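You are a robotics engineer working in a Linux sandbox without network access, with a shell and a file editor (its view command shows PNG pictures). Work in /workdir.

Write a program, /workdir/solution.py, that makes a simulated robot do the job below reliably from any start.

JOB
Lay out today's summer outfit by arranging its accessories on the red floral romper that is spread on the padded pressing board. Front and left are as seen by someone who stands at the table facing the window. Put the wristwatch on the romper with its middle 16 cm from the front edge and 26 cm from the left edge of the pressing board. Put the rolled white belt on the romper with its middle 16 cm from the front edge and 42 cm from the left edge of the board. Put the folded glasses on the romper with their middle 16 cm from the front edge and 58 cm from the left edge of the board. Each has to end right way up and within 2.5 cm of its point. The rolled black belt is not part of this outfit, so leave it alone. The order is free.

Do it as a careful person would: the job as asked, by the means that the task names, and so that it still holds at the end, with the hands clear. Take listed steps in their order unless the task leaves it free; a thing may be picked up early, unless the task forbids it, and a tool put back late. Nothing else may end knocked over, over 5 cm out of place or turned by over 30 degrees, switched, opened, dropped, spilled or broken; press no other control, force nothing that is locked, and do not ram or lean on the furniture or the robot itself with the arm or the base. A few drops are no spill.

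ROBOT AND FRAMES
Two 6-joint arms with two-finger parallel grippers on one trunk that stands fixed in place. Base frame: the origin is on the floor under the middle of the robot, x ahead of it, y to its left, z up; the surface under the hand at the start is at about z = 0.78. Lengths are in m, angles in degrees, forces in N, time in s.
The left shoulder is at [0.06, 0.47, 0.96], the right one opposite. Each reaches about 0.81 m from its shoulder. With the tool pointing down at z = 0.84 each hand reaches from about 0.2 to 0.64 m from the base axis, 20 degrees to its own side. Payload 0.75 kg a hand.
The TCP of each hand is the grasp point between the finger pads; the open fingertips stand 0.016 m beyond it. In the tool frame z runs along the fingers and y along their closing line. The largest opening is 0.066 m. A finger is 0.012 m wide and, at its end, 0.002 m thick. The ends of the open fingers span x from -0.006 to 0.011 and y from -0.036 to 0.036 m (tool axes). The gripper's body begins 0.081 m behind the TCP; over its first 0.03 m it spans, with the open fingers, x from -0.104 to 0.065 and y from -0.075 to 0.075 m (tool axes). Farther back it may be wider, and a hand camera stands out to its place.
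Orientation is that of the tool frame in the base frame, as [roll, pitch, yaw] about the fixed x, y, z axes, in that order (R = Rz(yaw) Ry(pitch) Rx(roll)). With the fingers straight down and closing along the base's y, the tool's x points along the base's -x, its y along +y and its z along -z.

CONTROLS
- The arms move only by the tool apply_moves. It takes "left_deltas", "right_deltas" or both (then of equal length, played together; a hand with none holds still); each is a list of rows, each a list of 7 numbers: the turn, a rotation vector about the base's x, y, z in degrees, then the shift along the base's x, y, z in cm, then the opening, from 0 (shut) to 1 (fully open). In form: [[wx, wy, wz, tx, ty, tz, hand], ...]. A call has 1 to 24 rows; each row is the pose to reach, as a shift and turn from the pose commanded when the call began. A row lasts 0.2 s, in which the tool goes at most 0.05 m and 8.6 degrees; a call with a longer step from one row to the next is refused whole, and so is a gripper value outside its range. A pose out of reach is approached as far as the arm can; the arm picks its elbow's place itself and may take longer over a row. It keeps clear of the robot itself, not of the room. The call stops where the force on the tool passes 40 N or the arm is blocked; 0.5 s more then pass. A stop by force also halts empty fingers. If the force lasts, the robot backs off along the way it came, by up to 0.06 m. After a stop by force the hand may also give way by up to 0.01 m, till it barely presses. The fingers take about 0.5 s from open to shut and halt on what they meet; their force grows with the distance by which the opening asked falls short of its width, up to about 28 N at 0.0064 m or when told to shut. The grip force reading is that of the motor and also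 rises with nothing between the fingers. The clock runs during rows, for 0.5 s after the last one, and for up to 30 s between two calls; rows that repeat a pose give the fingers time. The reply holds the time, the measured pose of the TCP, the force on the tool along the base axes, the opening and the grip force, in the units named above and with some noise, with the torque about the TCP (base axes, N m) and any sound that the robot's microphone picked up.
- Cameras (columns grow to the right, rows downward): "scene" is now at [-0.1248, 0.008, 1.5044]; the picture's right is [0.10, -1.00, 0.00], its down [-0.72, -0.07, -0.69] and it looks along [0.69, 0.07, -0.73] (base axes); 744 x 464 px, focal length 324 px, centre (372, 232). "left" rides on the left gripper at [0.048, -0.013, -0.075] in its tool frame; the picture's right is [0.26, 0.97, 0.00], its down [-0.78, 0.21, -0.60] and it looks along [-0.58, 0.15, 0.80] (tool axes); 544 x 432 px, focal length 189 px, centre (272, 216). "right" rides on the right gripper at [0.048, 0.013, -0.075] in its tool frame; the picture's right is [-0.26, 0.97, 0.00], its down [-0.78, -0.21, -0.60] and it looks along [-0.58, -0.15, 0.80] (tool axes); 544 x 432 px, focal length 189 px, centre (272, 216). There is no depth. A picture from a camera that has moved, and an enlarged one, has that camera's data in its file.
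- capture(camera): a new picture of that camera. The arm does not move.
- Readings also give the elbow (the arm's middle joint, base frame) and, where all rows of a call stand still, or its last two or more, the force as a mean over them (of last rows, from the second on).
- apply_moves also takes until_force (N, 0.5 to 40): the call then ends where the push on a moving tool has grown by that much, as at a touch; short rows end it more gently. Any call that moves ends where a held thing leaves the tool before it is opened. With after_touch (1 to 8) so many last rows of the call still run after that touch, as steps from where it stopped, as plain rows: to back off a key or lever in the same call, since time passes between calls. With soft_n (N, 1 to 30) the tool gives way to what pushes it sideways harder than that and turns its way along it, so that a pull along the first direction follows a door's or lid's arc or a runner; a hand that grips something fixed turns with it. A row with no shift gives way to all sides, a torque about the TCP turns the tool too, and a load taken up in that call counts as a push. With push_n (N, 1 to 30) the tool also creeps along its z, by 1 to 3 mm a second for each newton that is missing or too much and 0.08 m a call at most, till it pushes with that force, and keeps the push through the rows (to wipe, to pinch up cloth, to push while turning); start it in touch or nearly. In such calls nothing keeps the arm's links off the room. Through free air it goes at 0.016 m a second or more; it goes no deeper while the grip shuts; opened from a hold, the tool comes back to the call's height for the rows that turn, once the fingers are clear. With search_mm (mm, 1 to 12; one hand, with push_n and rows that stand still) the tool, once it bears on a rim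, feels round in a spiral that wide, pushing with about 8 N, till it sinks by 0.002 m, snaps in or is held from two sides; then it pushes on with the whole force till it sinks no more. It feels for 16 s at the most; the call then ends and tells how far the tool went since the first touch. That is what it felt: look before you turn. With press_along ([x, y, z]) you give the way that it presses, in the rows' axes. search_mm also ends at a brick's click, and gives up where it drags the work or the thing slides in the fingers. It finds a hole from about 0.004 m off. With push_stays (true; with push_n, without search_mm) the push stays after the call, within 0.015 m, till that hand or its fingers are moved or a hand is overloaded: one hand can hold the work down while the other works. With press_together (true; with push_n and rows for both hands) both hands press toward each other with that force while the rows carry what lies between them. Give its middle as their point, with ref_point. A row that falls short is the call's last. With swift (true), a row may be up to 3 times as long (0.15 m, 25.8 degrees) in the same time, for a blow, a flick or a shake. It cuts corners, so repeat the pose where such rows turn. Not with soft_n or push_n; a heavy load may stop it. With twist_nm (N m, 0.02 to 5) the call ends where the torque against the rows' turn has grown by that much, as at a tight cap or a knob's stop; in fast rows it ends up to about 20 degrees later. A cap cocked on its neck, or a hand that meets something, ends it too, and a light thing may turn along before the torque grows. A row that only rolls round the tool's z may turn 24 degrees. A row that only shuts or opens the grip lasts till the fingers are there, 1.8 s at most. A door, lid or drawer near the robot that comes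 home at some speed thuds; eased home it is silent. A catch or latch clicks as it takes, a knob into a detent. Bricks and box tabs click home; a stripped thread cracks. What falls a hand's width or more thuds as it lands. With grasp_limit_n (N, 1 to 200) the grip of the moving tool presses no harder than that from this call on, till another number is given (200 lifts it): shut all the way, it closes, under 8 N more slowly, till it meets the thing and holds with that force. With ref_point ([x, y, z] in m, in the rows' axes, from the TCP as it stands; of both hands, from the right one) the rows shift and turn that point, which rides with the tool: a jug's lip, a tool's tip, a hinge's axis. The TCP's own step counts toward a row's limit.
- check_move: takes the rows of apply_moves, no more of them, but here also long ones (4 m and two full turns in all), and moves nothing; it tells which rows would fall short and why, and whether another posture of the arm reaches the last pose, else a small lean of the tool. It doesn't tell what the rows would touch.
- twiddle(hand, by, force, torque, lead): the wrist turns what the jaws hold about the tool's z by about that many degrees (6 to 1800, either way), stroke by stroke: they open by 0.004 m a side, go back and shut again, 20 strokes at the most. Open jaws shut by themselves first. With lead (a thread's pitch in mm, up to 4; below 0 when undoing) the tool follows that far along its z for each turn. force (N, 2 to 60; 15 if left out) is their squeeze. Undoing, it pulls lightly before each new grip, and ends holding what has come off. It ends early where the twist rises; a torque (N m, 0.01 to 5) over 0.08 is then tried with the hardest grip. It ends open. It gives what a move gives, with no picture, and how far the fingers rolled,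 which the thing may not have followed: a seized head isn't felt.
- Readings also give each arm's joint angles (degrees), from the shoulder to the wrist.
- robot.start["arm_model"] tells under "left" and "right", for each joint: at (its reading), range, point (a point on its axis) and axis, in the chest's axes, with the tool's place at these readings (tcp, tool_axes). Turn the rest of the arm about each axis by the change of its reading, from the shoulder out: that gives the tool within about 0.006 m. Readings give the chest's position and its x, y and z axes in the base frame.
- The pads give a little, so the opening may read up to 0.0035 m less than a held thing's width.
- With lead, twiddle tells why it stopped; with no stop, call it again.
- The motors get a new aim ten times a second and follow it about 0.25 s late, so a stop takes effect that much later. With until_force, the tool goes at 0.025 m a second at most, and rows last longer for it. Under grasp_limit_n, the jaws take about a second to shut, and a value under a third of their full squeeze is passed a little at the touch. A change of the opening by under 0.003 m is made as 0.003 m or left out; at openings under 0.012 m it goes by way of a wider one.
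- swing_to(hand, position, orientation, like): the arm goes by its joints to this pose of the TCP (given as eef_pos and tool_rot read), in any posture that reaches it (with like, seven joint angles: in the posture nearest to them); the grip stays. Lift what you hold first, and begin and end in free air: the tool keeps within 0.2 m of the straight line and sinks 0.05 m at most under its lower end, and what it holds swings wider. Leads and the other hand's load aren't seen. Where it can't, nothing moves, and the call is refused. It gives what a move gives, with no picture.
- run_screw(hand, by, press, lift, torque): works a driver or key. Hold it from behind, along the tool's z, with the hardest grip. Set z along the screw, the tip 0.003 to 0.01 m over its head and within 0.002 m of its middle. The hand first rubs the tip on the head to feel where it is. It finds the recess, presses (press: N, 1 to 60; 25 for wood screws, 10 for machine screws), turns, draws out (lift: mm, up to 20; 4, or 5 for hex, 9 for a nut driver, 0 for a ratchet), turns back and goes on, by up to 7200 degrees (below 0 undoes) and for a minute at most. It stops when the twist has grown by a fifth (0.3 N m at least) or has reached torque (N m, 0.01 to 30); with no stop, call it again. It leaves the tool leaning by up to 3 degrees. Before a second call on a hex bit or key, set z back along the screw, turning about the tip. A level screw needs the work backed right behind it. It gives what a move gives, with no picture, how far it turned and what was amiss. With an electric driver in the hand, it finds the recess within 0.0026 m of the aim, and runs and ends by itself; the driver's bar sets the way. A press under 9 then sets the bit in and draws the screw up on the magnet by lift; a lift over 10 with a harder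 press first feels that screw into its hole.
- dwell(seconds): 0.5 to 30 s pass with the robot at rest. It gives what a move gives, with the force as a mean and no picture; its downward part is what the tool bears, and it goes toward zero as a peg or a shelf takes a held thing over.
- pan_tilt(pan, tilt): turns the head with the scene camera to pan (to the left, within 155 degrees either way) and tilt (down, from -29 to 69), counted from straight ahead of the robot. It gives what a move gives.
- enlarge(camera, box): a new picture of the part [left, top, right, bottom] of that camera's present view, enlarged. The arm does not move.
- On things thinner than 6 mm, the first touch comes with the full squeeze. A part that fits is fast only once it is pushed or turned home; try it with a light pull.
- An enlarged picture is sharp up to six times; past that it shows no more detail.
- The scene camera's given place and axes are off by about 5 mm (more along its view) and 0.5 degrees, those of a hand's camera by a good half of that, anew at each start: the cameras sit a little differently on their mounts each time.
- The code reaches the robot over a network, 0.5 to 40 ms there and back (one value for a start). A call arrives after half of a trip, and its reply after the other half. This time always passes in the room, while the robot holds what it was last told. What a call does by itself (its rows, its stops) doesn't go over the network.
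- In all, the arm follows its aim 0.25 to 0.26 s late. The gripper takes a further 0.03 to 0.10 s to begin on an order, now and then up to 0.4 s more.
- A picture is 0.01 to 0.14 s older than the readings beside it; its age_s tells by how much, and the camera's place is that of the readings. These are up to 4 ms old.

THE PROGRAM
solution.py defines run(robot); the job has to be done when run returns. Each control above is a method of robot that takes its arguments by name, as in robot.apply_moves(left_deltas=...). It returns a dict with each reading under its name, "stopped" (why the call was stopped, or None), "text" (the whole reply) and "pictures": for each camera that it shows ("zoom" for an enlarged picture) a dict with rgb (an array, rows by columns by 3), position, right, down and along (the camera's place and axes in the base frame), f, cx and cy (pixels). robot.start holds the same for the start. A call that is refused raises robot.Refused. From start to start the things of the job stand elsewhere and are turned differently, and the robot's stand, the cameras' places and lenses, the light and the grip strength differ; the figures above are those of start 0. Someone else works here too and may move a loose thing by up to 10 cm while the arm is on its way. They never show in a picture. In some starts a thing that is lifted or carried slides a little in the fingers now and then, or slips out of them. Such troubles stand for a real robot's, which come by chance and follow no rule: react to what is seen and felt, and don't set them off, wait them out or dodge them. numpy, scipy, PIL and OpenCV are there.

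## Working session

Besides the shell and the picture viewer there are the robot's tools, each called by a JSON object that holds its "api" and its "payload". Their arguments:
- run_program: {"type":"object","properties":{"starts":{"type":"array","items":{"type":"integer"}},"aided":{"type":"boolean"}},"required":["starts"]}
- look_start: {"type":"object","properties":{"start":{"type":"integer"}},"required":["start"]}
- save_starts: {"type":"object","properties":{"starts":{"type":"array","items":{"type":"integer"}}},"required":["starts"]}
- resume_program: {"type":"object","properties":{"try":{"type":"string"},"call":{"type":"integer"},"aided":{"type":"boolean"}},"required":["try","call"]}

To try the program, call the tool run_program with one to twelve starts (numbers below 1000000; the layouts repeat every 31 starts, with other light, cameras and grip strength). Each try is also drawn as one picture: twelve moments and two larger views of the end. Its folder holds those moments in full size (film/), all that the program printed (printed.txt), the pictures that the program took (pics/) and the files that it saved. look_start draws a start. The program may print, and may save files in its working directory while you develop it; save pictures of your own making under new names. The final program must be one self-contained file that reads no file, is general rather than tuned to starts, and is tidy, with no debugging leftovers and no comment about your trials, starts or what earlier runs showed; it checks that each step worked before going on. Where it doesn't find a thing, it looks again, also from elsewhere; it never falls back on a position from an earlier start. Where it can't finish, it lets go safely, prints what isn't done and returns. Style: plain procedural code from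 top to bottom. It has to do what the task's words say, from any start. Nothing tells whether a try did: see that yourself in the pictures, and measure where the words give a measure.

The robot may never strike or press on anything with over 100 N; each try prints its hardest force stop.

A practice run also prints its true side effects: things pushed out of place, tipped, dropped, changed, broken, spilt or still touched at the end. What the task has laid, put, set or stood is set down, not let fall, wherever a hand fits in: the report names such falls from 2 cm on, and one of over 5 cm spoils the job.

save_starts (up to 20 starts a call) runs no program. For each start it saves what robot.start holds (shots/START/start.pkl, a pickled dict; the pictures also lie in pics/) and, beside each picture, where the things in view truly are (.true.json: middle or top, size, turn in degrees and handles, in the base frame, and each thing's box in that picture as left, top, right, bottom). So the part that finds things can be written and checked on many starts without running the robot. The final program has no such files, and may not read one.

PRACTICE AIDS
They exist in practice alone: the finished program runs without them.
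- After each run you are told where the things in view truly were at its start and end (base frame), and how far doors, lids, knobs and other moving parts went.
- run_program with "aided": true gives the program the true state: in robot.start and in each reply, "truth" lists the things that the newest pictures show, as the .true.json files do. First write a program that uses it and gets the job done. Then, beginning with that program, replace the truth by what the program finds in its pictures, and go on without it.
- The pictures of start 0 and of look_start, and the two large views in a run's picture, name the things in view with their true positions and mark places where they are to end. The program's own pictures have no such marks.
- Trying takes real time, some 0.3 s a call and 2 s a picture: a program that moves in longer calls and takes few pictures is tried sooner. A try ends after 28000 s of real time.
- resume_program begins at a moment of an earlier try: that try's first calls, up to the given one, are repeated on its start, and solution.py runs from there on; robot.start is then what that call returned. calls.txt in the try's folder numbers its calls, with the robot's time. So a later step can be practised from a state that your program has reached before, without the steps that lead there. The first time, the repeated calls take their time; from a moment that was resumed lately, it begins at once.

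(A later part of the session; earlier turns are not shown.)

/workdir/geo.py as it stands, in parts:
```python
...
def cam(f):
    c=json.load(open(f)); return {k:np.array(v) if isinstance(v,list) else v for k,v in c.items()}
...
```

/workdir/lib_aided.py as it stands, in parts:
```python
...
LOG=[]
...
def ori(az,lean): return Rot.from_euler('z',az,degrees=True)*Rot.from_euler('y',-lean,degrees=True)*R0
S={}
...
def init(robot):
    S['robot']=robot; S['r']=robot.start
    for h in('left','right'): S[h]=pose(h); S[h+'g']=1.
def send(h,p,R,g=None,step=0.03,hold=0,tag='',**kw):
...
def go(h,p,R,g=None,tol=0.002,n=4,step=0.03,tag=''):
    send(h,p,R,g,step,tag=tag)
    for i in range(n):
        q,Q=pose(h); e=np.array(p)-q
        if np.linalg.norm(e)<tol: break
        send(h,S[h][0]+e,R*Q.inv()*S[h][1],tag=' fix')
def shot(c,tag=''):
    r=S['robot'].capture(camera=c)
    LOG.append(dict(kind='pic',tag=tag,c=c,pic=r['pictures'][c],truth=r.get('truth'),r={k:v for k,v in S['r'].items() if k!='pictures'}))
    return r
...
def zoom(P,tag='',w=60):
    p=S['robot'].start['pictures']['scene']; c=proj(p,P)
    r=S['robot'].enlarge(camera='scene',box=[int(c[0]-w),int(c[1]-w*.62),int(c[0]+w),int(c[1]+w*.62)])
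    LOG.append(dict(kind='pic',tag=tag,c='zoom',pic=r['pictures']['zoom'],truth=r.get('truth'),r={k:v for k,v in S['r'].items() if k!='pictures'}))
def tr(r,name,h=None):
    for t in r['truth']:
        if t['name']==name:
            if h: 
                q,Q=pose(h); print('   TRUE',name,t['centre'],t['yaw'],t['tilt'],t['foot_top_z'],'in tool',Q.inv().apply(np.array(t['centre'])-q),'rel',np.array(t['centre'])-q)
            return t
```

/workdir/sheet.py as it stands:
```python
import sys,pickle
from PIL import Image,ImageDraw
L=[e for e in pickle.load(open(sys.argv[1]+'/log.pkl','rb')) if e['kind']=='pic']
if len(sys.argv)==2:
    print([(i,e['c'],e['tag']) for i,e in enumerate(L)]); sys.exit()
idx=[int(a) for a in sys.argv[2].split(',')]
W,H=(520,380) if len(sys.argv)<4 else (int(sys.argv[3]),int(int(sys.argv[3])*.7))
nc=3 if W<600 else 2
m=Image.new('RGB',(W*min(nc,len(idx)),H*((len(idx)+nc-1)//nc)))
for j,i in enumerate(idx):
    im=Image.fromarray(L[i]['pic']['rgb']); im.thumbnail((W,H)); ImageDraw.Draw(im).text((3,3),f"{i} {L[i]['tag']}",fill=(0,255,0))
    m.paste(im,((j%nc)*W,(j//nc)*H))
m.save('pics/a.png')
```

View /workdir/pics/a.png

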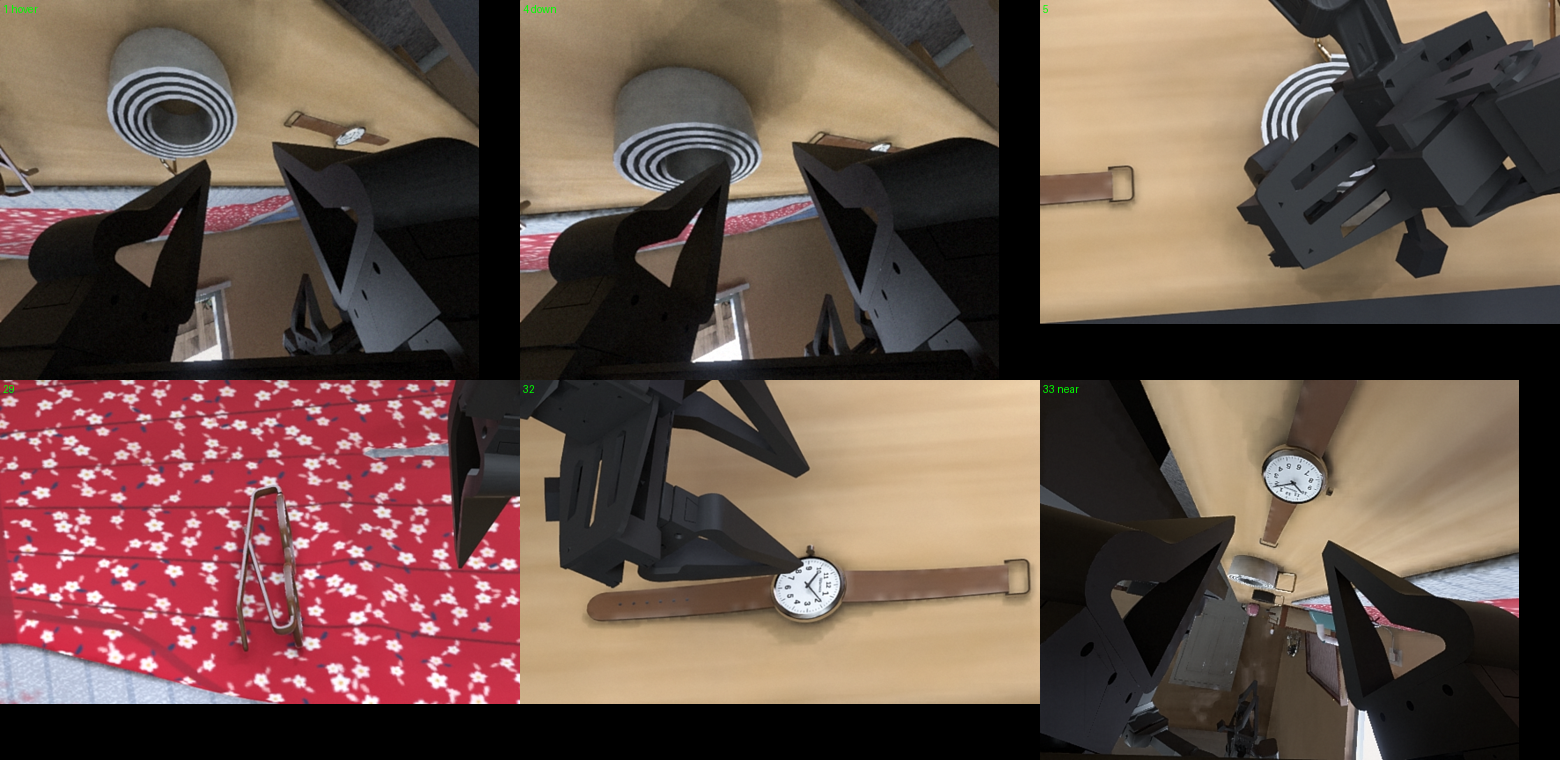

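```bash
cd /workdir; cat >> geo.py <<'E'
import cv2
def proj(p,P):
    d=np.asarray(P,float)-p['position']; z=d@p['along']
    return np.stack([p['cx']+p['f']*(d@p['right'])/z,p['cy']+p['f']*(d@p['down'])/z],-1)
def ortho(p,c,z,half,res):
    n=int(half/res); g=np.arange(-n,n+1)*res
    X,Y=np.meshgrid(c[0]-g,c[1]-g,indexing='ij')
    uv=proj(p,np.stack([X,Y,np.full_like(X,z)],-1)).astype(np.float32)-0.5
    return cv2.remap(p['rgb'],uv[...,0],uv[...,1],cv2.INTER_CUBIC)
def load(f):
    c=cam(f+'.json'); c['rgb']=cv2.imread(f+'.png')[...,::-1].copy(); return c
E
sed -i 's/^if __name__==.__main__.:/if 0:/' geo.py
python3 - <<'E'
from geo import *
from PIL import Image
c=load('runs/003_start0/pics/001_zoom')
a=ortho(c,[0.3365+0.015,-0.186],0.8175,0.07,0.0002)
c2=load('runs/003_start0/pics/003_zoom')
b=ortho(c2,[0.3493,0.106],0.789,0.035,0.0001)
Image.fromarray(np.hstack([a,b])).save('pics/a.png')
# spiral fit
from scipy.optimize import least_squares,minimize
from scipy.ndimage import map_coordinates,gaussian_filter
g=gaussian_filter(c['rgb'].mean(2).astype(float),1)
def sc(x):
    th=np.linspace(0.3,3.6*2*np.pi,900)*x[4]
    r=x[2]-x[3]*np.abs(th)/2/np.pi
    P=np.stack([x[0]+r*np.cos(th),x[1]+r*np.sin(th),0*r+0.8175],-1)
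    uv=proj(c,P)-.5
    return -map_coordinates(g,[uv[:,1],uv[:,0]],order=1).mean()
for s in(1,-1):
  best=[]
  for r0 in (.041,.042,.043,.044):
    for p in (.005,.0055,.006):
        o=minimize(lambda x:sc([*(x/1000),s]),np.array([.3365,-.186,r0,p])*1000,method='Nelder-Mead',options=dict(initial_simplex=np.array([.3365,-.186,r0,p])*1000+np.vstack([np.zeros(4),np.diag([1,1,.5,.2])])))
        best.append((o.fun,o.x))
  print(s,min(best,key=lambda b:b[0]))
E
```

```text
1 (np.float64(-159.2941392367194), array([ 334.87449553, -188.09904844,   41.89668904,    5.25279075]))
-1 (np.float64(-183.20839528993645), array([ 337.17768204, -186.66389153,   43.57630059,    5.21757598]))
```

View /workdir/pics/a.png

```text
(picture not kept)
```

```bash
cd /workdir; cat lib_aided.py > solution.py; cat >> solution.py <<'E'
def hz(h,P,tag,w=110):
    p=shot(h,tag)['pictures'][h]; c=proj(p,P)
    b=[int(max(0,c[0]-w)),int(max(0,c[1]-w*.8)),int(min(544,c[0]+w)),int(min(432,c[1]+w*.8))]
    r=S['robot'].enlarge(camera=h,box=b)
    LOG.append(dict(kind='pic',tag=tag,c='zoom',pic=r['pictures']['zoom'],truth=r.get('truth'),r={k:v for k,v in S['r'].items() if k!='pictures'}))
def run(robot):
    init(robot); s=robot.start; h='right'
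    try:
        c=np.array(tr(s,'folded glasses')['centre'])
        send('left',[0.3,0.45,1.0],ori(0,0),1)
        zoom(c,w=55)
        for az,lean,off in [(90,-10,[0,0,.09]),(90,30,[0,0.0,.05]),(90,45,[0,-0.03,.04]),(0,0,[0.02,0,.08]),(0,15,[0,0,.05]),(-60,20,[0,0,.06])]:
            go(h,c+off,ori(az,lean),1,n=0); hz(h,c,f'{az} {lean}')
        go(h,[0.36,-0.2,0.93],ori(90,0),1,n=0); zoom([0.36,-0.2,0.95],w=50)
        go(h,[0.36,-0.2,0.93],ori(0,0),1,n=0); zoom([0.36,-0.2,0.95],w=50); shot(h,'open')
        for g in (0.6,0.3,0):
            send(h,*S[h],g,hold=4); shot(h,f'g{g}')
    finally:
        pickle.dump(LOG,open('log.pkl','wb'))
E
```

```text
(no output)
```

{"api": "run_program", "payload": {"starts": [9], "aided": true}}

```text
start 9: the program ran to its end; ended at 30 s after 31 calls; force stops 0; side effects: none; picture: runs/005_start9/film.png
truly, at the start (base frame, m): white belt middle [0.302, -0.082, 0.799], turned 0.0 degrees; red floral romper middle [0.765, -0.074, 0.793], its own corners [[0.477, -0.44, 0.793], [1.052, -0.439, 0.793], [1.005, 0.283, 0.793], [0.526, 0.283, 0.793]], 100% lying open; folded glasses middle [0.36, -0.219, 0.801], turned 0.0 degrees; wristwatch middle [0.281, 0.151, 0.785], turned 90.0 degrees; rolled belt middle [0.35, -0.4, 0.799], turned 0.0 degrees
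truly, at the end (base frame, m): white belt middle [0.302, -0.082, 0.799], turned 0.0 degrees; red floral romper middle [0.765, -0.074, 0.793], its own corners [[0.477, -0.44, 0.793], [1.052, -0.439, 0.793], [1.005, 0.283, 0.793], [0.526, 0.283, 0.793]], 100% lying open; folded glasses middle [0.305, -0.286, 0.801], turned 2.0 degrees; wristwatch middle [0.281, 0.151, 0.785], turned 90.0 degrees; rolled belt middle [0.35, -0.4, 0.799], turned 0.0 degrees; left table drawer middle [0.43, 0.7, 0.664], slid to 0.0 (shut 0.0, open 0.34)
truly, parts that move: left table drawer slides from 0 (shut) to 340 (open) mm: 0 at the start, 0 to 0 on the way, 0 at the end
         t=3.0 l aim [0.3  0.45 1.  ] err [ 2.3 -3.8  5.5] [-0.6  0.2  0.1] F [12.9, -1.1, 2.2] o 0.066 0.0 []
         t=6.3 r aim [ 0.36  -0.219  0.891] err [-1.5  0.4  7.9] [ 0.5  1.1 -0.4] F [2.7, 3.7, 7.4] o 0.066 0.1 []
         t=8.1 r aim [ 0.36  -0.219  0.851] err [-2.2  0.   2.6] [-0.2  1.4  1.1] F [6.4, 3.7, 1.7] o 0.066 0.1 []
         t=9.3 r aim [ 0.36  -0.249  0.841] err [0.9 0.5 7. ] [0.1 0.4 0.8] F [2.9, 2.4, 4.6] o 0.066 0.1 []
         t=12.9 r aim [ 0.38  -0.219  0.881] err [-3.2 -3.7  3.4] [ 0.6 -0.1  0.1] F [-11.6, -9.6, -1.2] o 0.066 0.1 []
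         t=14.3 r aim [ 0.36  -0.219  0.851] err [-3.6 -4.7 -4.4] [-0.7  1.  -0.1] F [11.1, 10.0, -4.2] o 0.066 0.0 []
         t=16.7 r aim [ 0.36  -0.219  0.861] err [-1.6 -3.8  4. ] [-0.7 -0.7  0.7] F [-9.3, -12.4, -0.2] o 0.066 0.0 []
         t=21.7 r aim [ 0.36 -0.2   0.93] err [-3.3 -2.5  2. ] [ 0.3  1.2 -0.1] F [-12.4, -11.0, -3.4] o 0.066 0.1 []
         t=24.9 r aim [ 0.36 -0.2   0.93] err [-0.6 -2.2  1. ] [0.4 0.1 0.3] F [8.3, 8.0, 4.6] o 0.066 0.0 []
         t=26.7 r aim [ 0.36 -0.2   0.93] err [-1.1 -2.5  1. ] [ 0.2  0.2 -0.2] F [-4.4, -4.7, -3.8] o 0.0401 0.0 []
         t=28.5 r aim [ 0.36 -0.2   0.93] err [-0.9 -2.2  0.7] [ 0.3  0.1 -0.2] F [5.5, 4.6, 3.6] o 0.0199 0.0 []
         t=30.3 r aim [ 0.36 -0.2   0.93] err [-0.6 -2.7  0.6] [ 0.1 -0.  -0.2] F [2.8, 0.9, 1.4] o 0.0 25.7 []
```

```bash
cd /workdir; python3 - <<'E'
import pickle
L=[e for e in pickle.load(open('runs/005_start9/log.pkl','rb')) if e['kind']=='pic']
for i,e in enumerate(L):
    print(i,e['c'],e['tag'],[(t['centre'],t['yaw']) for t in e['truth'] if 'glasses' in t['name']])
E
python3 sheet.py runs/005_start9 0,2,4,6,8,10,12,13,14
```

```text
0 zoom  [([0.36, -0.219, 0.801], 0.0)]
1 right 90 -10 [([0.36, -0.219, 0.801], 0.0)]
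2 zoom 90 -10 [([0.36, -0.219, 0.801], 0.0)]
3 right 90 30 [([0.305, -0.286, 0.801], 2.0)]
4 zoom 90 30 [([0.305, -0.286, 0.801], 2.0)]
5 right 90 45 [([0.305, -0.286, 0.801], 2.0)]
6 zoom 90 45 [([0.305, -0.286, 0.801], 2.0)]
7 right 0 0 [([0.305, -0.286, 0.801], 2.0)]
8 zoom 0 0 [([0.305, -0.286, 0.801], 2.0)]
9 right 0 15 [([0.305, -0.286, 0.801], 2.0)]
10 zoom 0 15 [([0.305, -0.286, 0.801], 2.0)]
11 right -60 20 [([0.305, -0.286, 0.801], 2.0)]
12 zoom -60 20 [([0.305, -0.286, 0.801], 2.0)]
13 zoom  [([0.305, -0.286, 0.801], 2.0)]
14 zoom  [([0.305, -0.286, 0.801], 2.0)]
15 right open [([0.305, -0.286, 0.801], 2.0)]
16 right g0.6 [([0.305, -0.286, 0.801], 2.0)]
17 right g0.3 [([0.305, -0.286, 0.801], 2.0)]
18 right g0 [([0.305, -0.286, 0.801], 2.0)]
```

View /workdir/pics/a.png

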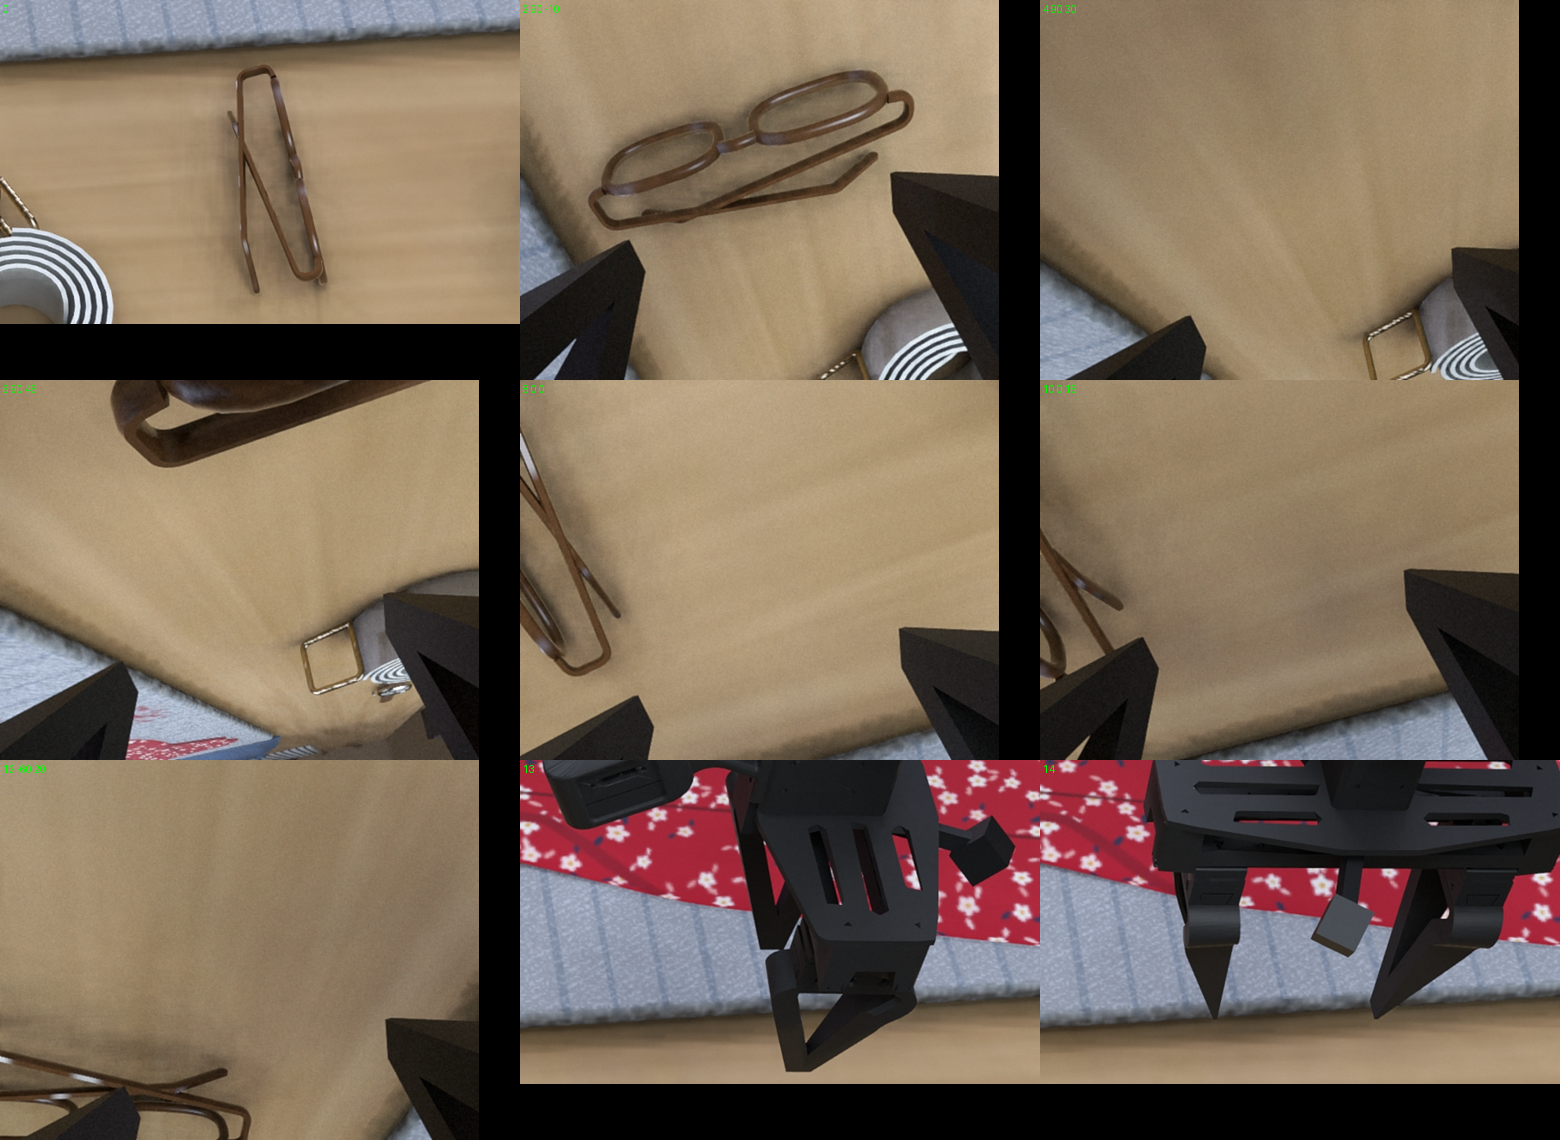

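```bash
cd /workdir; python3 - <<'E'
import pickle
from geo import *
from PIL import Image,ImageDraw
from scipy.spatial.transform import Rotation as Rot
L=[e for e in pickle.load(open('runs/005_start9/log.pkl','rb')) if e['kind']=='pic']
e=L[15]; p=e['pic']; q=np.array(e['r']['right_eef_pos']); Q=Rot.from_euler('xyz',e['r']['right_tool_rot'],degrees=True)
print(Q.inv().apply(p['position']-q),Q.inv().apply(p['right']),Q.inv().apply(p['along']))
out=[]
for s in(-1,1):
    g=np.arange(-0.05,0.05,0.00025); zz=np.arange(-0.07,0.03,0.00025)
    Z,X=np.meshgrid(zz,g,indexing='ij')
    P=Q.apply(np.stack([X,np.full_like(X,s*0.033),Z],-1).reshape(-1,3))+q
    uv=proj(p,P).reshape(*X.shape,2).astype(np.float32)-.5
    a=cv2.remap(p['rgb'],uv[...,0],uv[...,1],cv2.INTER_CUBIC)
    a=(255*(a/255.)**0.5).astype(np.uint8)
    a[::40]=(0,160,0);a[:,::40]=(0,160,0); a[280]=(255,0,0);a[:,200]=(255,0,0)
    out.append(a)
m=Image.new('RGB',(1400,880)); m.paste(Image.fromarray(np.hstack(out)),(0,0))
m.paste(Image.fromarray(L[2]['pic']['rgb']),(820,0))
m.paste(Image.fromarray(L[0]['pic']['rgb']),(0,410))
m.paste(Image.fromarray(L[18]['pic']['rgb']),(820,440))
m.save('pics/a.png')
E
```

```text
[ 0.04826594  0.01317769 -0.07522571] [-2.57849894e-01  9.66190854e-01 -6.04828820e-04] [-0.57693647 -0.1535206   0.80234207]
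```

View /workdir/pics/a.png

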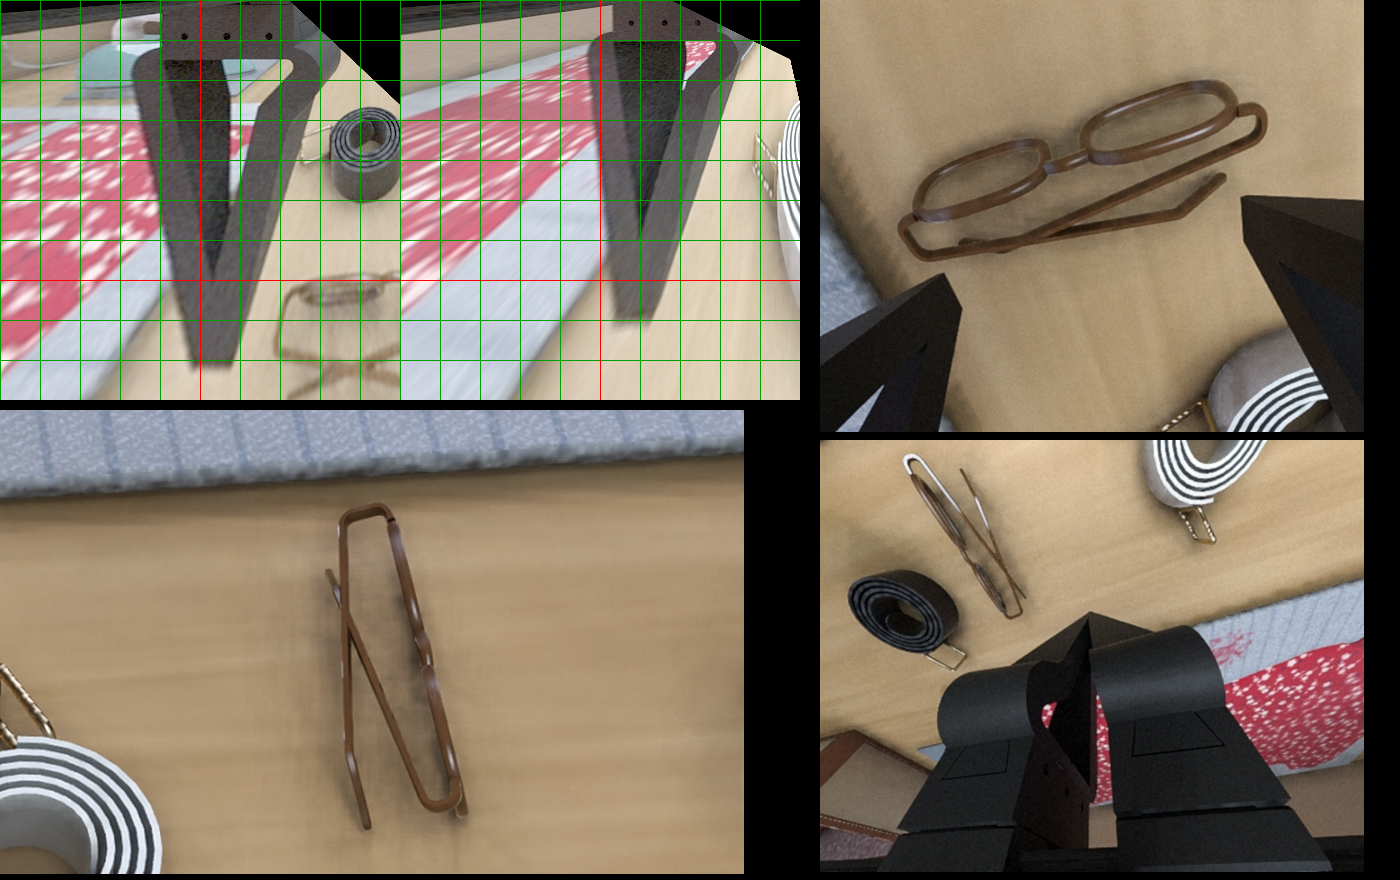

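```bash
cd /workdir; cat > kin.py <<'E'
import pickle,numpy as np
from scipy.spatial.transform import Rotation as Rot
from scipy.optimize import least_squares
np.set_printoptions(precision=2,suppress=True,linewidth=170)
def fk(m,q):
    R=Rot.identity(); t=np.zeros(3)
    for a,p,d in zip(m['axis'],m['point'],np.array(q)-m['at']):
        a=np.array(a);p=np.array(p)
        if not a.any(): continue
        r=Rot.from_rotvec(a/np.linalg.norm(a)*d,degrees=True)
        t=t+R.apply(p-r.apply(p)); R=R*r
    return R.apply(m['tcp'])+t+[0,0,.96],R*Rot.from_matrix(np.array(m['tool_axes']).T)
def ik(m,p,R,q0):
    def f(q):
        a,A=fk(m,q); return np.r_[(a-p)*1000,(A*R.inv()).as_rotvec()*200,q[2]]
    return least_squares(f,q0).x
if __name__=='__main__':
  M=pickle.load(open('shots/9/start.pkl','rb'))['arm_model']
  for run,hh in(('004_start9','left'),('005_start9','right')):
    prev=None
    for e in pickle.load(open(f'runs/{run}/log.pkl','rb')):
        if e['kind']=='move' and e['h']==hh:
            q=np.array(e['r'][hh+'_joint angles']); a,A=fk(M[hh],q)
            c=ik(M[hh],e['p'],Rot.from_matrix(e['R']),q)
            i=[0,1,3,4,5,6]
            print(f"{e['tag']:7s}",'fkerr',np.round((a-e['r'][hh+'_eef_pos'])*1000,1),'cmd-q',(c-q)[i],'dq',(q-prev)[i] if prev is not None else '')
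            prev=q
E
python3 kin.py
```

```text
view    fkerr [0.3 0.4 0. ] cmd-q [ 0.87 -1.7   1.48 -1.43 -1.95  0.94] dq 
hover   fkerr [0.2 0.3 0.2] cmd-q [ 0.67  0.35  0.83  1.3  -2.46 -1.1 ] dq [-12.4  -6.1  25.3  57.  -32.1 -61.1]
 fix    fkerr [-0.2  0.2 -0.5] cmd-q [ 1.18  0.62  0.78  1.39 -2.88 -1.16] dq [ 0.1  0.1  0.9  1.6 -2.  -1.5]
 fix    fkerr [0.3 0.2 0.3] cmd-q [ 1.17  0.94  0.74  0.89 -2.7  -0.69] dq [ 0.6  0.   0.   0.2 -0.7  0. ]
near    fkerr [-0.4  0.   0.1] cmd-q [ 0.67  1.27  0.57  2.48 -2.07 -2.05] dq [-0.7  4.1  0.4  7.6 -0.3 -9.5]
 fix    fkerr [ 0.  -0.1 -0. ] cmd-q [ 1.08  1.17  0.6   2.49 -2.55 -2.14] dq [ 0.3  1.4  0.5  2.9 -1.5 -2.3]
down    fkerr [0.  0.1 0. ] cmd-q [ 0.87  1.63  0.35  5.13 -1.89 -4.82] dq [-0.5  3.8  0.1  6.4 -0.1 -8.2]
 fix    fkerr [ 0.  -0.2  0. ] cmd-q [ 1.15  1.71  0.57  5.94 -2.15 -5.57] dq [ 0.6  1.6  0.   4.8 -1.4 -4.5]
 fix    fkerr [0.1 0.1 0.2] cmd-q [ 1.24  1.58  0.47  4.68 -2.42 -4.08] dq [ 0.2  0.2  0.4  1.7 -0.2 -1.8]
shut    fkerr [-0.1  0.1 -0. ] cmd-q [ 1.04  1.48  0.37  4.68 -2.22 -4.18] dq [ 0.2  0.1  0.1  0.  -0.2  0.1]
lift    fkerr [ 0.  -0.1 -0.2] cmd-q [ 0.67 -0.79 -0.21  1.36 -2.02 -0.98] dq [ -0.8  -6.8  -0.6 -18.4   4.1  19.8]
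 fix    fkerr [ 0.   0.  -0.1] cmd-q [ 0.78 -0.64 -0.01  2.44 -2.61 -2.28] dq [ 0.6 -0.8 -0.5  0.3 -1.5  0.2]
carry   fkerr [-0.5  0.1 -0.6] cmd-q [ 0.33  0.5  -1.35 -2.11 -0.17  2.2 ] dq [-11.9  42.  -77.2 -47.   13.4  74. ]
 fix    fkerr [ 0.6  0.4 -0.1] cmd-q [ 0.58  0.21 -0.4  -2.05 -0.42  1.69] dq [ 0.1  0.8 -2.2 -2.2  0.1  2.7]
 fix    fkerr [ 0.1  0.2 -0.3] cmd-q [ 0.57 -0.06 -0.37 -1.87 -0.57  1.7 ] dq [ 0.2  0.   0.8 -0.1 -0.2 -0.5]
 fix    fkerr [ 0.2  0.4 -0.3] cmd-q [ 0.6  -0.31 -0.07 -1.89 -1.    1.87] dq [ 0.   0.  -0.3  0.1  0.4  0. ]
lower   fkerr [0.2 0.1 0.1] cmd-q [ 0.5   0.14  0.34 -1.6  -1.34  1.49] dq [ 0.1  0.2 -0.1  0.  -0.6  0. ]
lower   fkerr [-0.   0.3 -0.5] cmd-q [ 0.5   0.53 -0.12 -1.81 -1.14  1.82] dq [ 0.   0.3  0.7  0.5 -1.1 -0.7]
lower   fkerr [0.1 0.  0.4] cmd-q [ 0.5   0.44  0.07 -1.71 -1.21  1.63] dq [ 0.   0.8  0.   0.2 -0.8 -0.2]
lower   fkerr [ 0.4 -0.   0.8] cmd-q [ 0.5   0.39  0.1  -1.7  -1.25  1.75] dq [ 0.   0.8  0.1  0.3 -0.8 -0.5]
lower   fkerr [-0.1 -0.1 -0. ] cmd-q [ 0.5   0.97  0.06 -1.89 -1.26  1.87] dq [ 0.   0.2  0.1  0.5 -0.8 -0.5]
lower   fkerr [0.1 0.3 0. ] cmd-q [ 0.5   1.58  0.07 -1.98 -0.95  1.68] dq [ 0.   0.2  0.   0.4 -1.1 -0.2]
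open    fkerr [-0.3 -0.2  0.1] cmd-q [ 0.2   1.58  0.27 -1.98 -0.85  1.68] dq [ 0.3  0.  -0.2  0.  -0.1  0. ]
back    fkerr [-0.3 -0.  -0.1] cmd-q [ 0.02 -2.12  0.3  -1.35 -0.61  1.11] dq [ -1.8 -12.2  14.9   2.1   2.1  -2.9]
home    fkerr [ 0.6 -0.  -0. ] cmd-q [ 0.18 -0.24  0.28 -0.28  0.1   0.42] dq [  0.5 -46.5  40.  -20.   35.7  63.1]
        fkerr [ 0.3  0.  -0.2] cmd-q [ 0.4   0.49  0.94 -1.25 -1.79  0.84] dq 
        fkerr [ 0.1 -0.1  0.1] cmd-q [ 0.23 -0.12  0.99  1.38 -2.47 -0.98] dq [-16.7  -4.1  22.6  50.2 -29.7 -52.7]
        fkerr [ 0.2 -0.1  0.4] cmd-q [ 0.19  0.73  1.    2.18 -1.47 -2.2 ] dq [-11.8   2.5   6.9  24.3   6.5 -32.8]
        fkerr [-0.2  0.1 -0. ] cmd-q [ 0.3   1.35 -1.36 -0.46  0.44  0.64] dq [ 23.1   0.1 -24.7 -67.5  12.  167. ]
        fkerr [-0.1  0.5  0.4] cmd-q [ 0.2  -0.16 -0.56 -0.58 -0.33  0.63] dq [  7.3  -2.8  14.5 -16.5 -19.7  19.1]
        fkerr [ 0.3 -0.1 -0.1] cmd-q [-0.3   0.93 -0.9   1.18 -0.25 -0.26] dq [  4.6   6.7 -13.3  -6.2  23.7  63.9]
        fkerr [-0.3  0.2  0.3] cmd-q [ 0.38  0.49 -0.25 -1.03 -0.92  0.75] dq [  -8.1   -7.5   -6.    23.2    5.5 -169.2]
        fkerr [-0.2  0.5  0.3] cmd-q [ 0.28  0.48 -0.42 -0.36  0.08  0.72] dq [ 0.1  0.   0.2 -0.6 -1.  90. ]
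        fkerr [0.1 0.5 0.3] cmd-q [ 0.28  0.48 -0.42 -0.36 -0.02  0.22] dq [0.  0.  0.  0.  0.1 0.5]
        fkerr [-0.   0.3  0.1] cmd-q [ 0.28  0.48 -0.52 -0.36  0.18  0.22] dq [ 0.   0.   0.1  0.  -0.2  0. ]
        fkerr [0.3 0.1 0.2] cmd-q [ 0.28  0.48 -0.52 -0.06  0.18  0.02] dq [ 0.   0.   0.  -0.3  0.   0.2]
```

```bash
cd /workdir; cat > tri.py <<'E'
import pickle
from geo import *
from scipy.spatial.transform import Rotation as Rot
from scipy.optimize import least_squares
np.set_printoptions(precision=4,suppress=True,linewidth=170)
L=[e for e in pickle.load(open('runs/005_start9/log.pkl','rb')) if e['kind']=='pic']
V=[(L[0]['pic'],[.36,-.219,.78],0.3),(L[2]['pic'],[.36,-.219,.78],1),(load('runs/003_start0/pics/002_zoom'),[.313,-.315,.78],0.3),(load('runs/003_start0/pics/011_right'),[.313,-.315,.78],1)]
N=None
pts={'joinF':[(392,112),(97,217),(404,103),(490/3,595/3)],
'cornF':[(345,105),(105,257),(352,93),(548/3,590/3)],
'bendA':[(350,345),(362,213),(363,335),(435/3,330/3)],
'tipA':[(367,416),(402,178),(376,412),(333/3,97/3)],
'joinN':[(458,375),(418,110),(482,390),(128/3,112/3)],
'cornN':[(428,390),(443,132),(450,403),(150/3,50/3)],
'tipB':[(329,162),(142,243),(330,138),(567/3,538/3)],
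'bridge':[(426,240),(245,163),(441,247),(342/3,408/3)]}
pts['bendA'][3]=(380/3,203/3)
names=list(pts)
def cam2(p,x):
    R=Rot.from_rotvec(x[3:]); q=dict(p); q['position']=p['position']+x[:3]
    for k in('right','down','along'): q[k]=R.apply(p[k])
    return q
def f(x):
    P=x[:3*len(names)].reshape(-1,3); r=[]
    for i,(p,o,w) in enumerate(V):
        c=x[3*len(names)+6*i:][:6]
        uv=proj(cam2(p,c),P+o); r+=list(((uv-np.array([pts[n][i] for n in names]))/p['f']*np.linalg.norm(p['position']-o)/0.001).ravel())
        r+=list(c[:3]/0.006)+list(c[3:]/(0.008 if w<1 else 0.05))
    r.append((P[3,2]-0.003)/0.001); r.append(P[[0,4],0].sum()/0.001); r.append((P[3,1]-0.023)/0.002)
    return np.array(r)
if __name__=='__main__':
    x0=np.r_[np.tile([0,0,0.02],len(names)),np.zeros(24)]
    o=least_squares(f,x0); print(o.cost)
    for n,P in zip(names,o.x[:24].reshape(-1,3)): print(n,P)
    print(o.x[24:].reshape(4,6)*[1000,1000,1000,57,57,57])
    pickle.dump([(cam2(p,c),oo) for (p,oo,w),c in zip(V,o.x[24:].reshape(4,6))],open('views.pkl','wb'))
E
python3 tri.py
```

```text
19.092828109434947
joinF [ 0.0593 -0.0064  0.0265]
cornF [0.0655 0.0096 0.0227]
bendA [-0.0359  0.0254  0.0173]
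tipA [-0.0574  0.0212  0.0031]
joinN [-0.0593 -0.0058  0.029 ]
cornN [-0.0653  0.0051  0.0279]
tipB [0.0573 0.0137 0.0015]
bridge [-0.0011 -0.0073  0.0274]
[[ 4.6884  3.1514 -0.8395  0.2441 -0.1068  0.3331]
 [-3.6073  4.4264 -1.6641  3.5913  0.3728 -3.1112]
 [-0.4022  6.767   1.6683  0.4258 -0.1714  0.2311]
 [-1.3754  1.4091 -4.3895  2.7532  0.0697 -1.0441]]
```

```bash
cd /workdir; cat > gfit.py <<'E'
import pickle
from tri import *
from scipy.optimize import minimize
from scipy.ndimage import map_coordinates,gaussian_filter
from PIL import Image
views=pickle.load(open('views.pkl','rb'))
def dens(P,n):
    P=np.array(P); t=np.linspace(0,len(P)-1,n); return np.stack([np.interp(t,range(len(P)),P[:,k]) for k in range(3)],-1)
def model(m):
    cx,y0,z0,a,b,lean,wrap=m[:7]; t=np.linspace(0,2*np.pi,40)
    out=[]
    for s in(1,-1):
        u=np.sign(np.cos(t))*abs(np.cos(t))**.8*a; v=np.sign(np.sin(t))*abs(np.sin(t))**.8*b
        out.append(np.stack([s*(cx+u),y0+v*np.sin(lean/50)+u*wrap/50,z0+v*np.cos(lean/50)],-1))
    K=m[7:].reshape(-1,3)
    out.append(dens([K[0]*[-1,1,1],K[0]],6))
    out.append(np.vstack([dens(K[1:4],10),dens(K[3:5],30),dens(K[4:6],10)]))
    out.append(np.vstack([dens(K[6:9],10),dens(K[8:10],30),dens(K[9:11],10)]))
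    return [o/1000 for o in out]
m0=np.r_[33,-11,17,25,15,18,2, 6,-7,27, 60,-6,27, 66,-4,26, 65,10,24, -36,25,17, -57,21,3, -60,-6,28, -66,-4,28, -65,5,27, 38,19,14, 57,14,2].astype(float)
F=[]
for p,o in views:
    g=np.log(p['rgb'].astype(np.float32)+10); mm=p['f']/np.linalg.norm(p['position']-o)/1000
    k=int(mm*7)*2+1
    bg=np.log(cv2.medianBlur(p['rgb'],k).astype(np.float32)+10)
    d=np.minimum(np.linalg.norm(g-bg,axis=2),0.7); F.append((d,mm))
def cost(x,FF):
    P=np.vstack(model(x[:len(m0)])); c=0
    for i,(p,o) in enumerate(views):
        e=x[len(m0)+3*i:][:3]
        q=dict(p); q['position']=p['position']+np.array([*e])/1000
        uv=proj(q,P+o)-.5; c-=map_coordinates(FF[i],[uv[:,1],uv[:,0]],order=1,mode='nearest').mean()
        c+=0.002*(e**2).sum()
    return c+0.0004*((x[:len(m0)]-m0)**2).sum()
x=np.r_[m0,np.zeros(12)]
for s in(2,1,0.7):
    FF=[gaussian_filter(d,mm*s) for d,mm in F]
    x=minimize(cost,x,args=(FF,),method='L-BFGS-B',options=dict(eps=0.05,maxiter=100)).x
print(np.round(x[:7],1),np.round(x[7:len(m0)].reshape(-1,3),1),x[len(m0):])
P=np.vstack(model(x[:len(m0)])); print(P.min(0),P.max(0))
ims=[]
for i,(p,o) in enumerate(views):
    q=dict(p); q['position']=p['position']+x[len(m0)+3*i:][:3]/1000
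    uv=proj(q,P+o); lo=np.maximum(uv.min(0)-10,0).astype(int); hi=(uv.max(0)+10).astype(int)
    im=p['rgb'][lo[1]:hi[1],lo[0]:hi[0]]; s=450/max(im.shape); im=cv2.resize(im,None,fx=s,fy=s,interpolation=cv2.INTER_CUBIC)
    for u in (uv-lo)*s: cv2.circle(im,(int(u[0]),int(u[1])),1,(0,255,0),-1)
    ims.append(np.pad(im,((0,452-im.shape[0]),(0,4),(0,0))))
Image.fromarray(np.hstack(ims)).save('pics/a.png')
E
python3 gfit.py
```

```text
[ 33.5 -10.3  14.5  25.7  19.6  15.6  -0.4] [[  5.9  -5.5  27.1]
 [ 60.3  -6.8  27.4]
 [ 66.   -4.3  26.1]
 [ 64.3   9.6  22.2]
 [-36.1  24.6  17.7]
 [-56.6  20.2   3.1]
 [-61.   -5.6  28.2]
 [-67.4  -3.8  26.6]
 [-65.6   5.2  26.3]
 [ 38.5  16.6  15.7]
 [ 56.2  13.1   2.3]] [-0.2466 -0.9003  0.0008 -0.279  -0.0294 -0.3646 -0.1508 -0.7567 -0.1146 -0.597  -1.3861  0.0304]
[-0.0672 -0.0164 -0.0041] [0.0658 0.0246 0.0331]
```

View /workdir/pics/a.png

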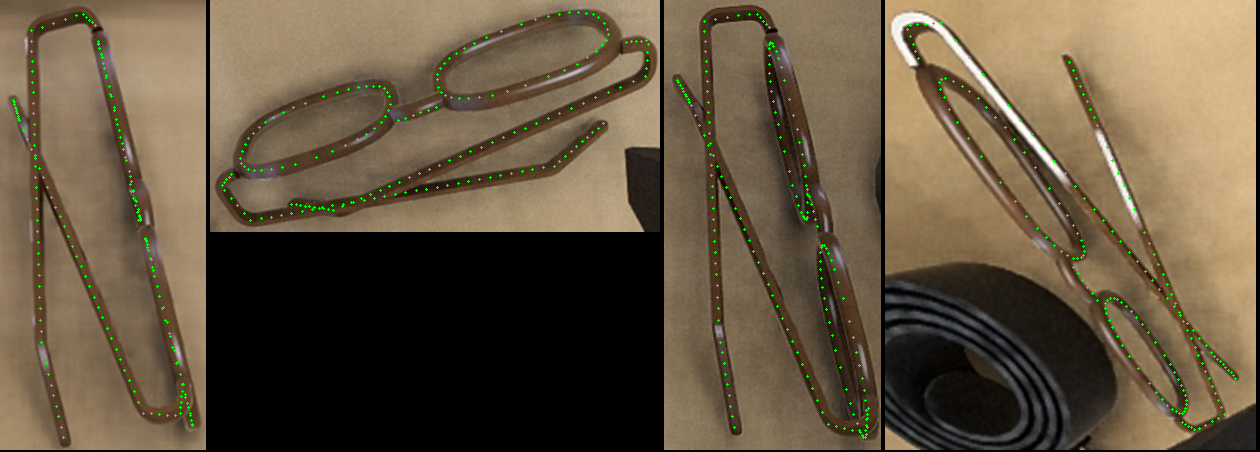

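```bash
cd /workdir; cat > gfit2.py <<'E'
src=open('gfit.py').read()
exec(src[:src.index('F=[]')])
m0=np.r_[33.5,-11,20,26,19.5,24,0, 6,-5,32, 60,-6,32, 66,-4,31, 65,10,25, -36,23,18, -57,20,3, -61,-6,33, -67,-4,32, -65,5,29, 38,16,16, 57,13,2].astype(float)
L4=[e for e in pickle.load(open('runs/004_start9/log.pkl','rb')) if e['kind']=='pic']
extra=[(L4[15]['pic'],[.36,-.219,.78]),(L4[16]['pic'],[.36,-.219,.78]),(L4[18]['pic'],[.36,-.219,.78]),(L[7]['pic'],[.305,-.286,.78]),(L[18]['pic'],[.305,-.286,.78])]
views+=extra
yaw=[0]*7+[2,2]
F=[]
for p,o in views:
    g=np.log(p['rgb'].astype(np.float32)+10); mm=p['f']/np.linalg.norm(p['position']-o)/1000
    bg=np.log(cv2.medianBlur(p['rgb'],int(mm*9)*2+1).astype(np.float32)+10)
    F.append((np.minimum(np.linalg.norm(g-bg,axis=2),0.6),mm))
def uvs(P,i,e):
    p,o=views[i]
    return proj(p,Rot.from_rotvec(e[3:]/50+[0,0,np.radians(yaw[i])]).apply(P-[0,0,.02])+[0,0,.02]+o+e[:3]/1000)-.5
def vc(P,i,e,f):
    uv=uvs(P,i,e); w=1 if i not in(0,2) else 30
    return -map_coordinates(f,[uv[:,1],uv[:,0]],order=1,mode='nearest').mean()+0.0001*(e[:3]**2).sum()+0.0004*w*(e[3:]**2).sum()
def cost(x,FF):
    M=model(x[:len(m0)]); P=np.vstack(M)
    c=sum(vc(P,i,x[len(m0)+6*i:][:6],FF[i]) for i in range(len(views)))
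    g=[M[0][:,2].min()-.002,M[3][-1,2]-.002,M[4][-1,2]-.002,P[:,2].max()-.039,P[:,0].max()-.067,P[:,0].min()+.067,(P[:,1].max()+P[:,1].min())]
    return c+0.0002*((x[:len(m0)]-m0)**2).sum()+0.03*((np.array(g)*1000)**2).sum()
E=[]
P=np.vstack(model(m0))
for i,(d,mm) in enumerate(F):
    e=np.zeros(6); f=gaussian_filter(d,mm*1.5)
    G=[np.r_[a,b,0,0,0,0] for a in range(-16,17,2) for b in range(-16,17,2)]
    e=min(G,key=lambda e:vc(P,i,e,f)).astype(float)
    e=minimize(lambda e:vc(P,i,e,f),e,method='L-BFGS-B',options=dict(eps=.05)).x; E.append(e)
x=np.r_[m0,np.ravel(E)]
for s in(1.2,0.7):
    FF=[gaussian_filter(d,mm*s) for d,mm in F]
    x=minimize(cost,x,args=(FF,),method='L-BFGS-B',options=dict(eps=0.05,maxiter=80,maxfun=1e6)).x
print(np.round(x[:7],1),np.round(x[7:len(m0)].reshape(-1,3),1).tolist()); print(np.round(x[len(m0):].reshape(-1,6),1))
P=np.vstack(model(x[:len(m0)])); print(P.min(0),P.max(0))
ims=[]
for i,(p,o) in enumerate(views):
    uv=uvs(P,i,x[len(m0)+6*i:][:6])+.5; lo=np.maximum(uv.min(0)-10,0).astype(int); hi=(uv.max(0)+10).astype(int)
    im=p['rgb'][lo[1]:hi[1],lo[0]:hi[0]]; s=330/max(im.shape); im=cv2.resize(im,None,fx=s,fy=s,interpolation=cv2.INTER_CUBIC)
    for u in (uv-lo)*s: cv2.circle(im,(int(u[0]),int(u[1])),1,(0,255,0),-1)
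    ims.append(np.pad(im,((0,332-im.shape[0]),(0,4),(0,0))))
Image.fromarray(np.hstack(ims)).save('pics/a.png')
E
time python3 gfit2.py
```

```text
[ 33.2 -13.   20.4  26.5  20.   19.2   0.2] [[8.9, -8.9, 31.4], [62.3, -7.0, 34.2], [67.2, -4.5, 29.6], [64.9, 7.3, 25.1], [-34.1, 20.5, 18.1], [-55.5, 15.4, 2.0], [-64.9, -8.2, 31.6], [-67.2, -4.2, 30.1], [-64.2, 0.8, 27.9], [39.5, 13.8, 18.9], [57.7, 9.3, 2.0]]
[[  0.9   3.1  -5.6   0.1  -0.1  -0.3]
 [ -0.3   3.1  -0.4   1.2   0.7  -0.9]
 [  1.2   2.5  -6.   -0.1  -0.2  -0.3]
 [ -0.8   1.5  -8.4   3.3   0.2  -0.2]
 [  5.2 -13.9  -1.5  -1.9   1.1   0.8]
 [  4.2  -6.   -2.1  -2.    0.8   1.5]
 [  3.8  -4.5  -3.7   0.1   0.1   1.3]
 [  5.4 -13.5  -6.4   0.    0.9   1.1]
 [  5.7 -13.3   0.   -2.2   1.3   0.8]]
[-0.0669 -0.0205  0.0019] [0.067  0.0205 0.0389]
real	0m18.410s
user	0m24.528s
sys	0m0.172s
```

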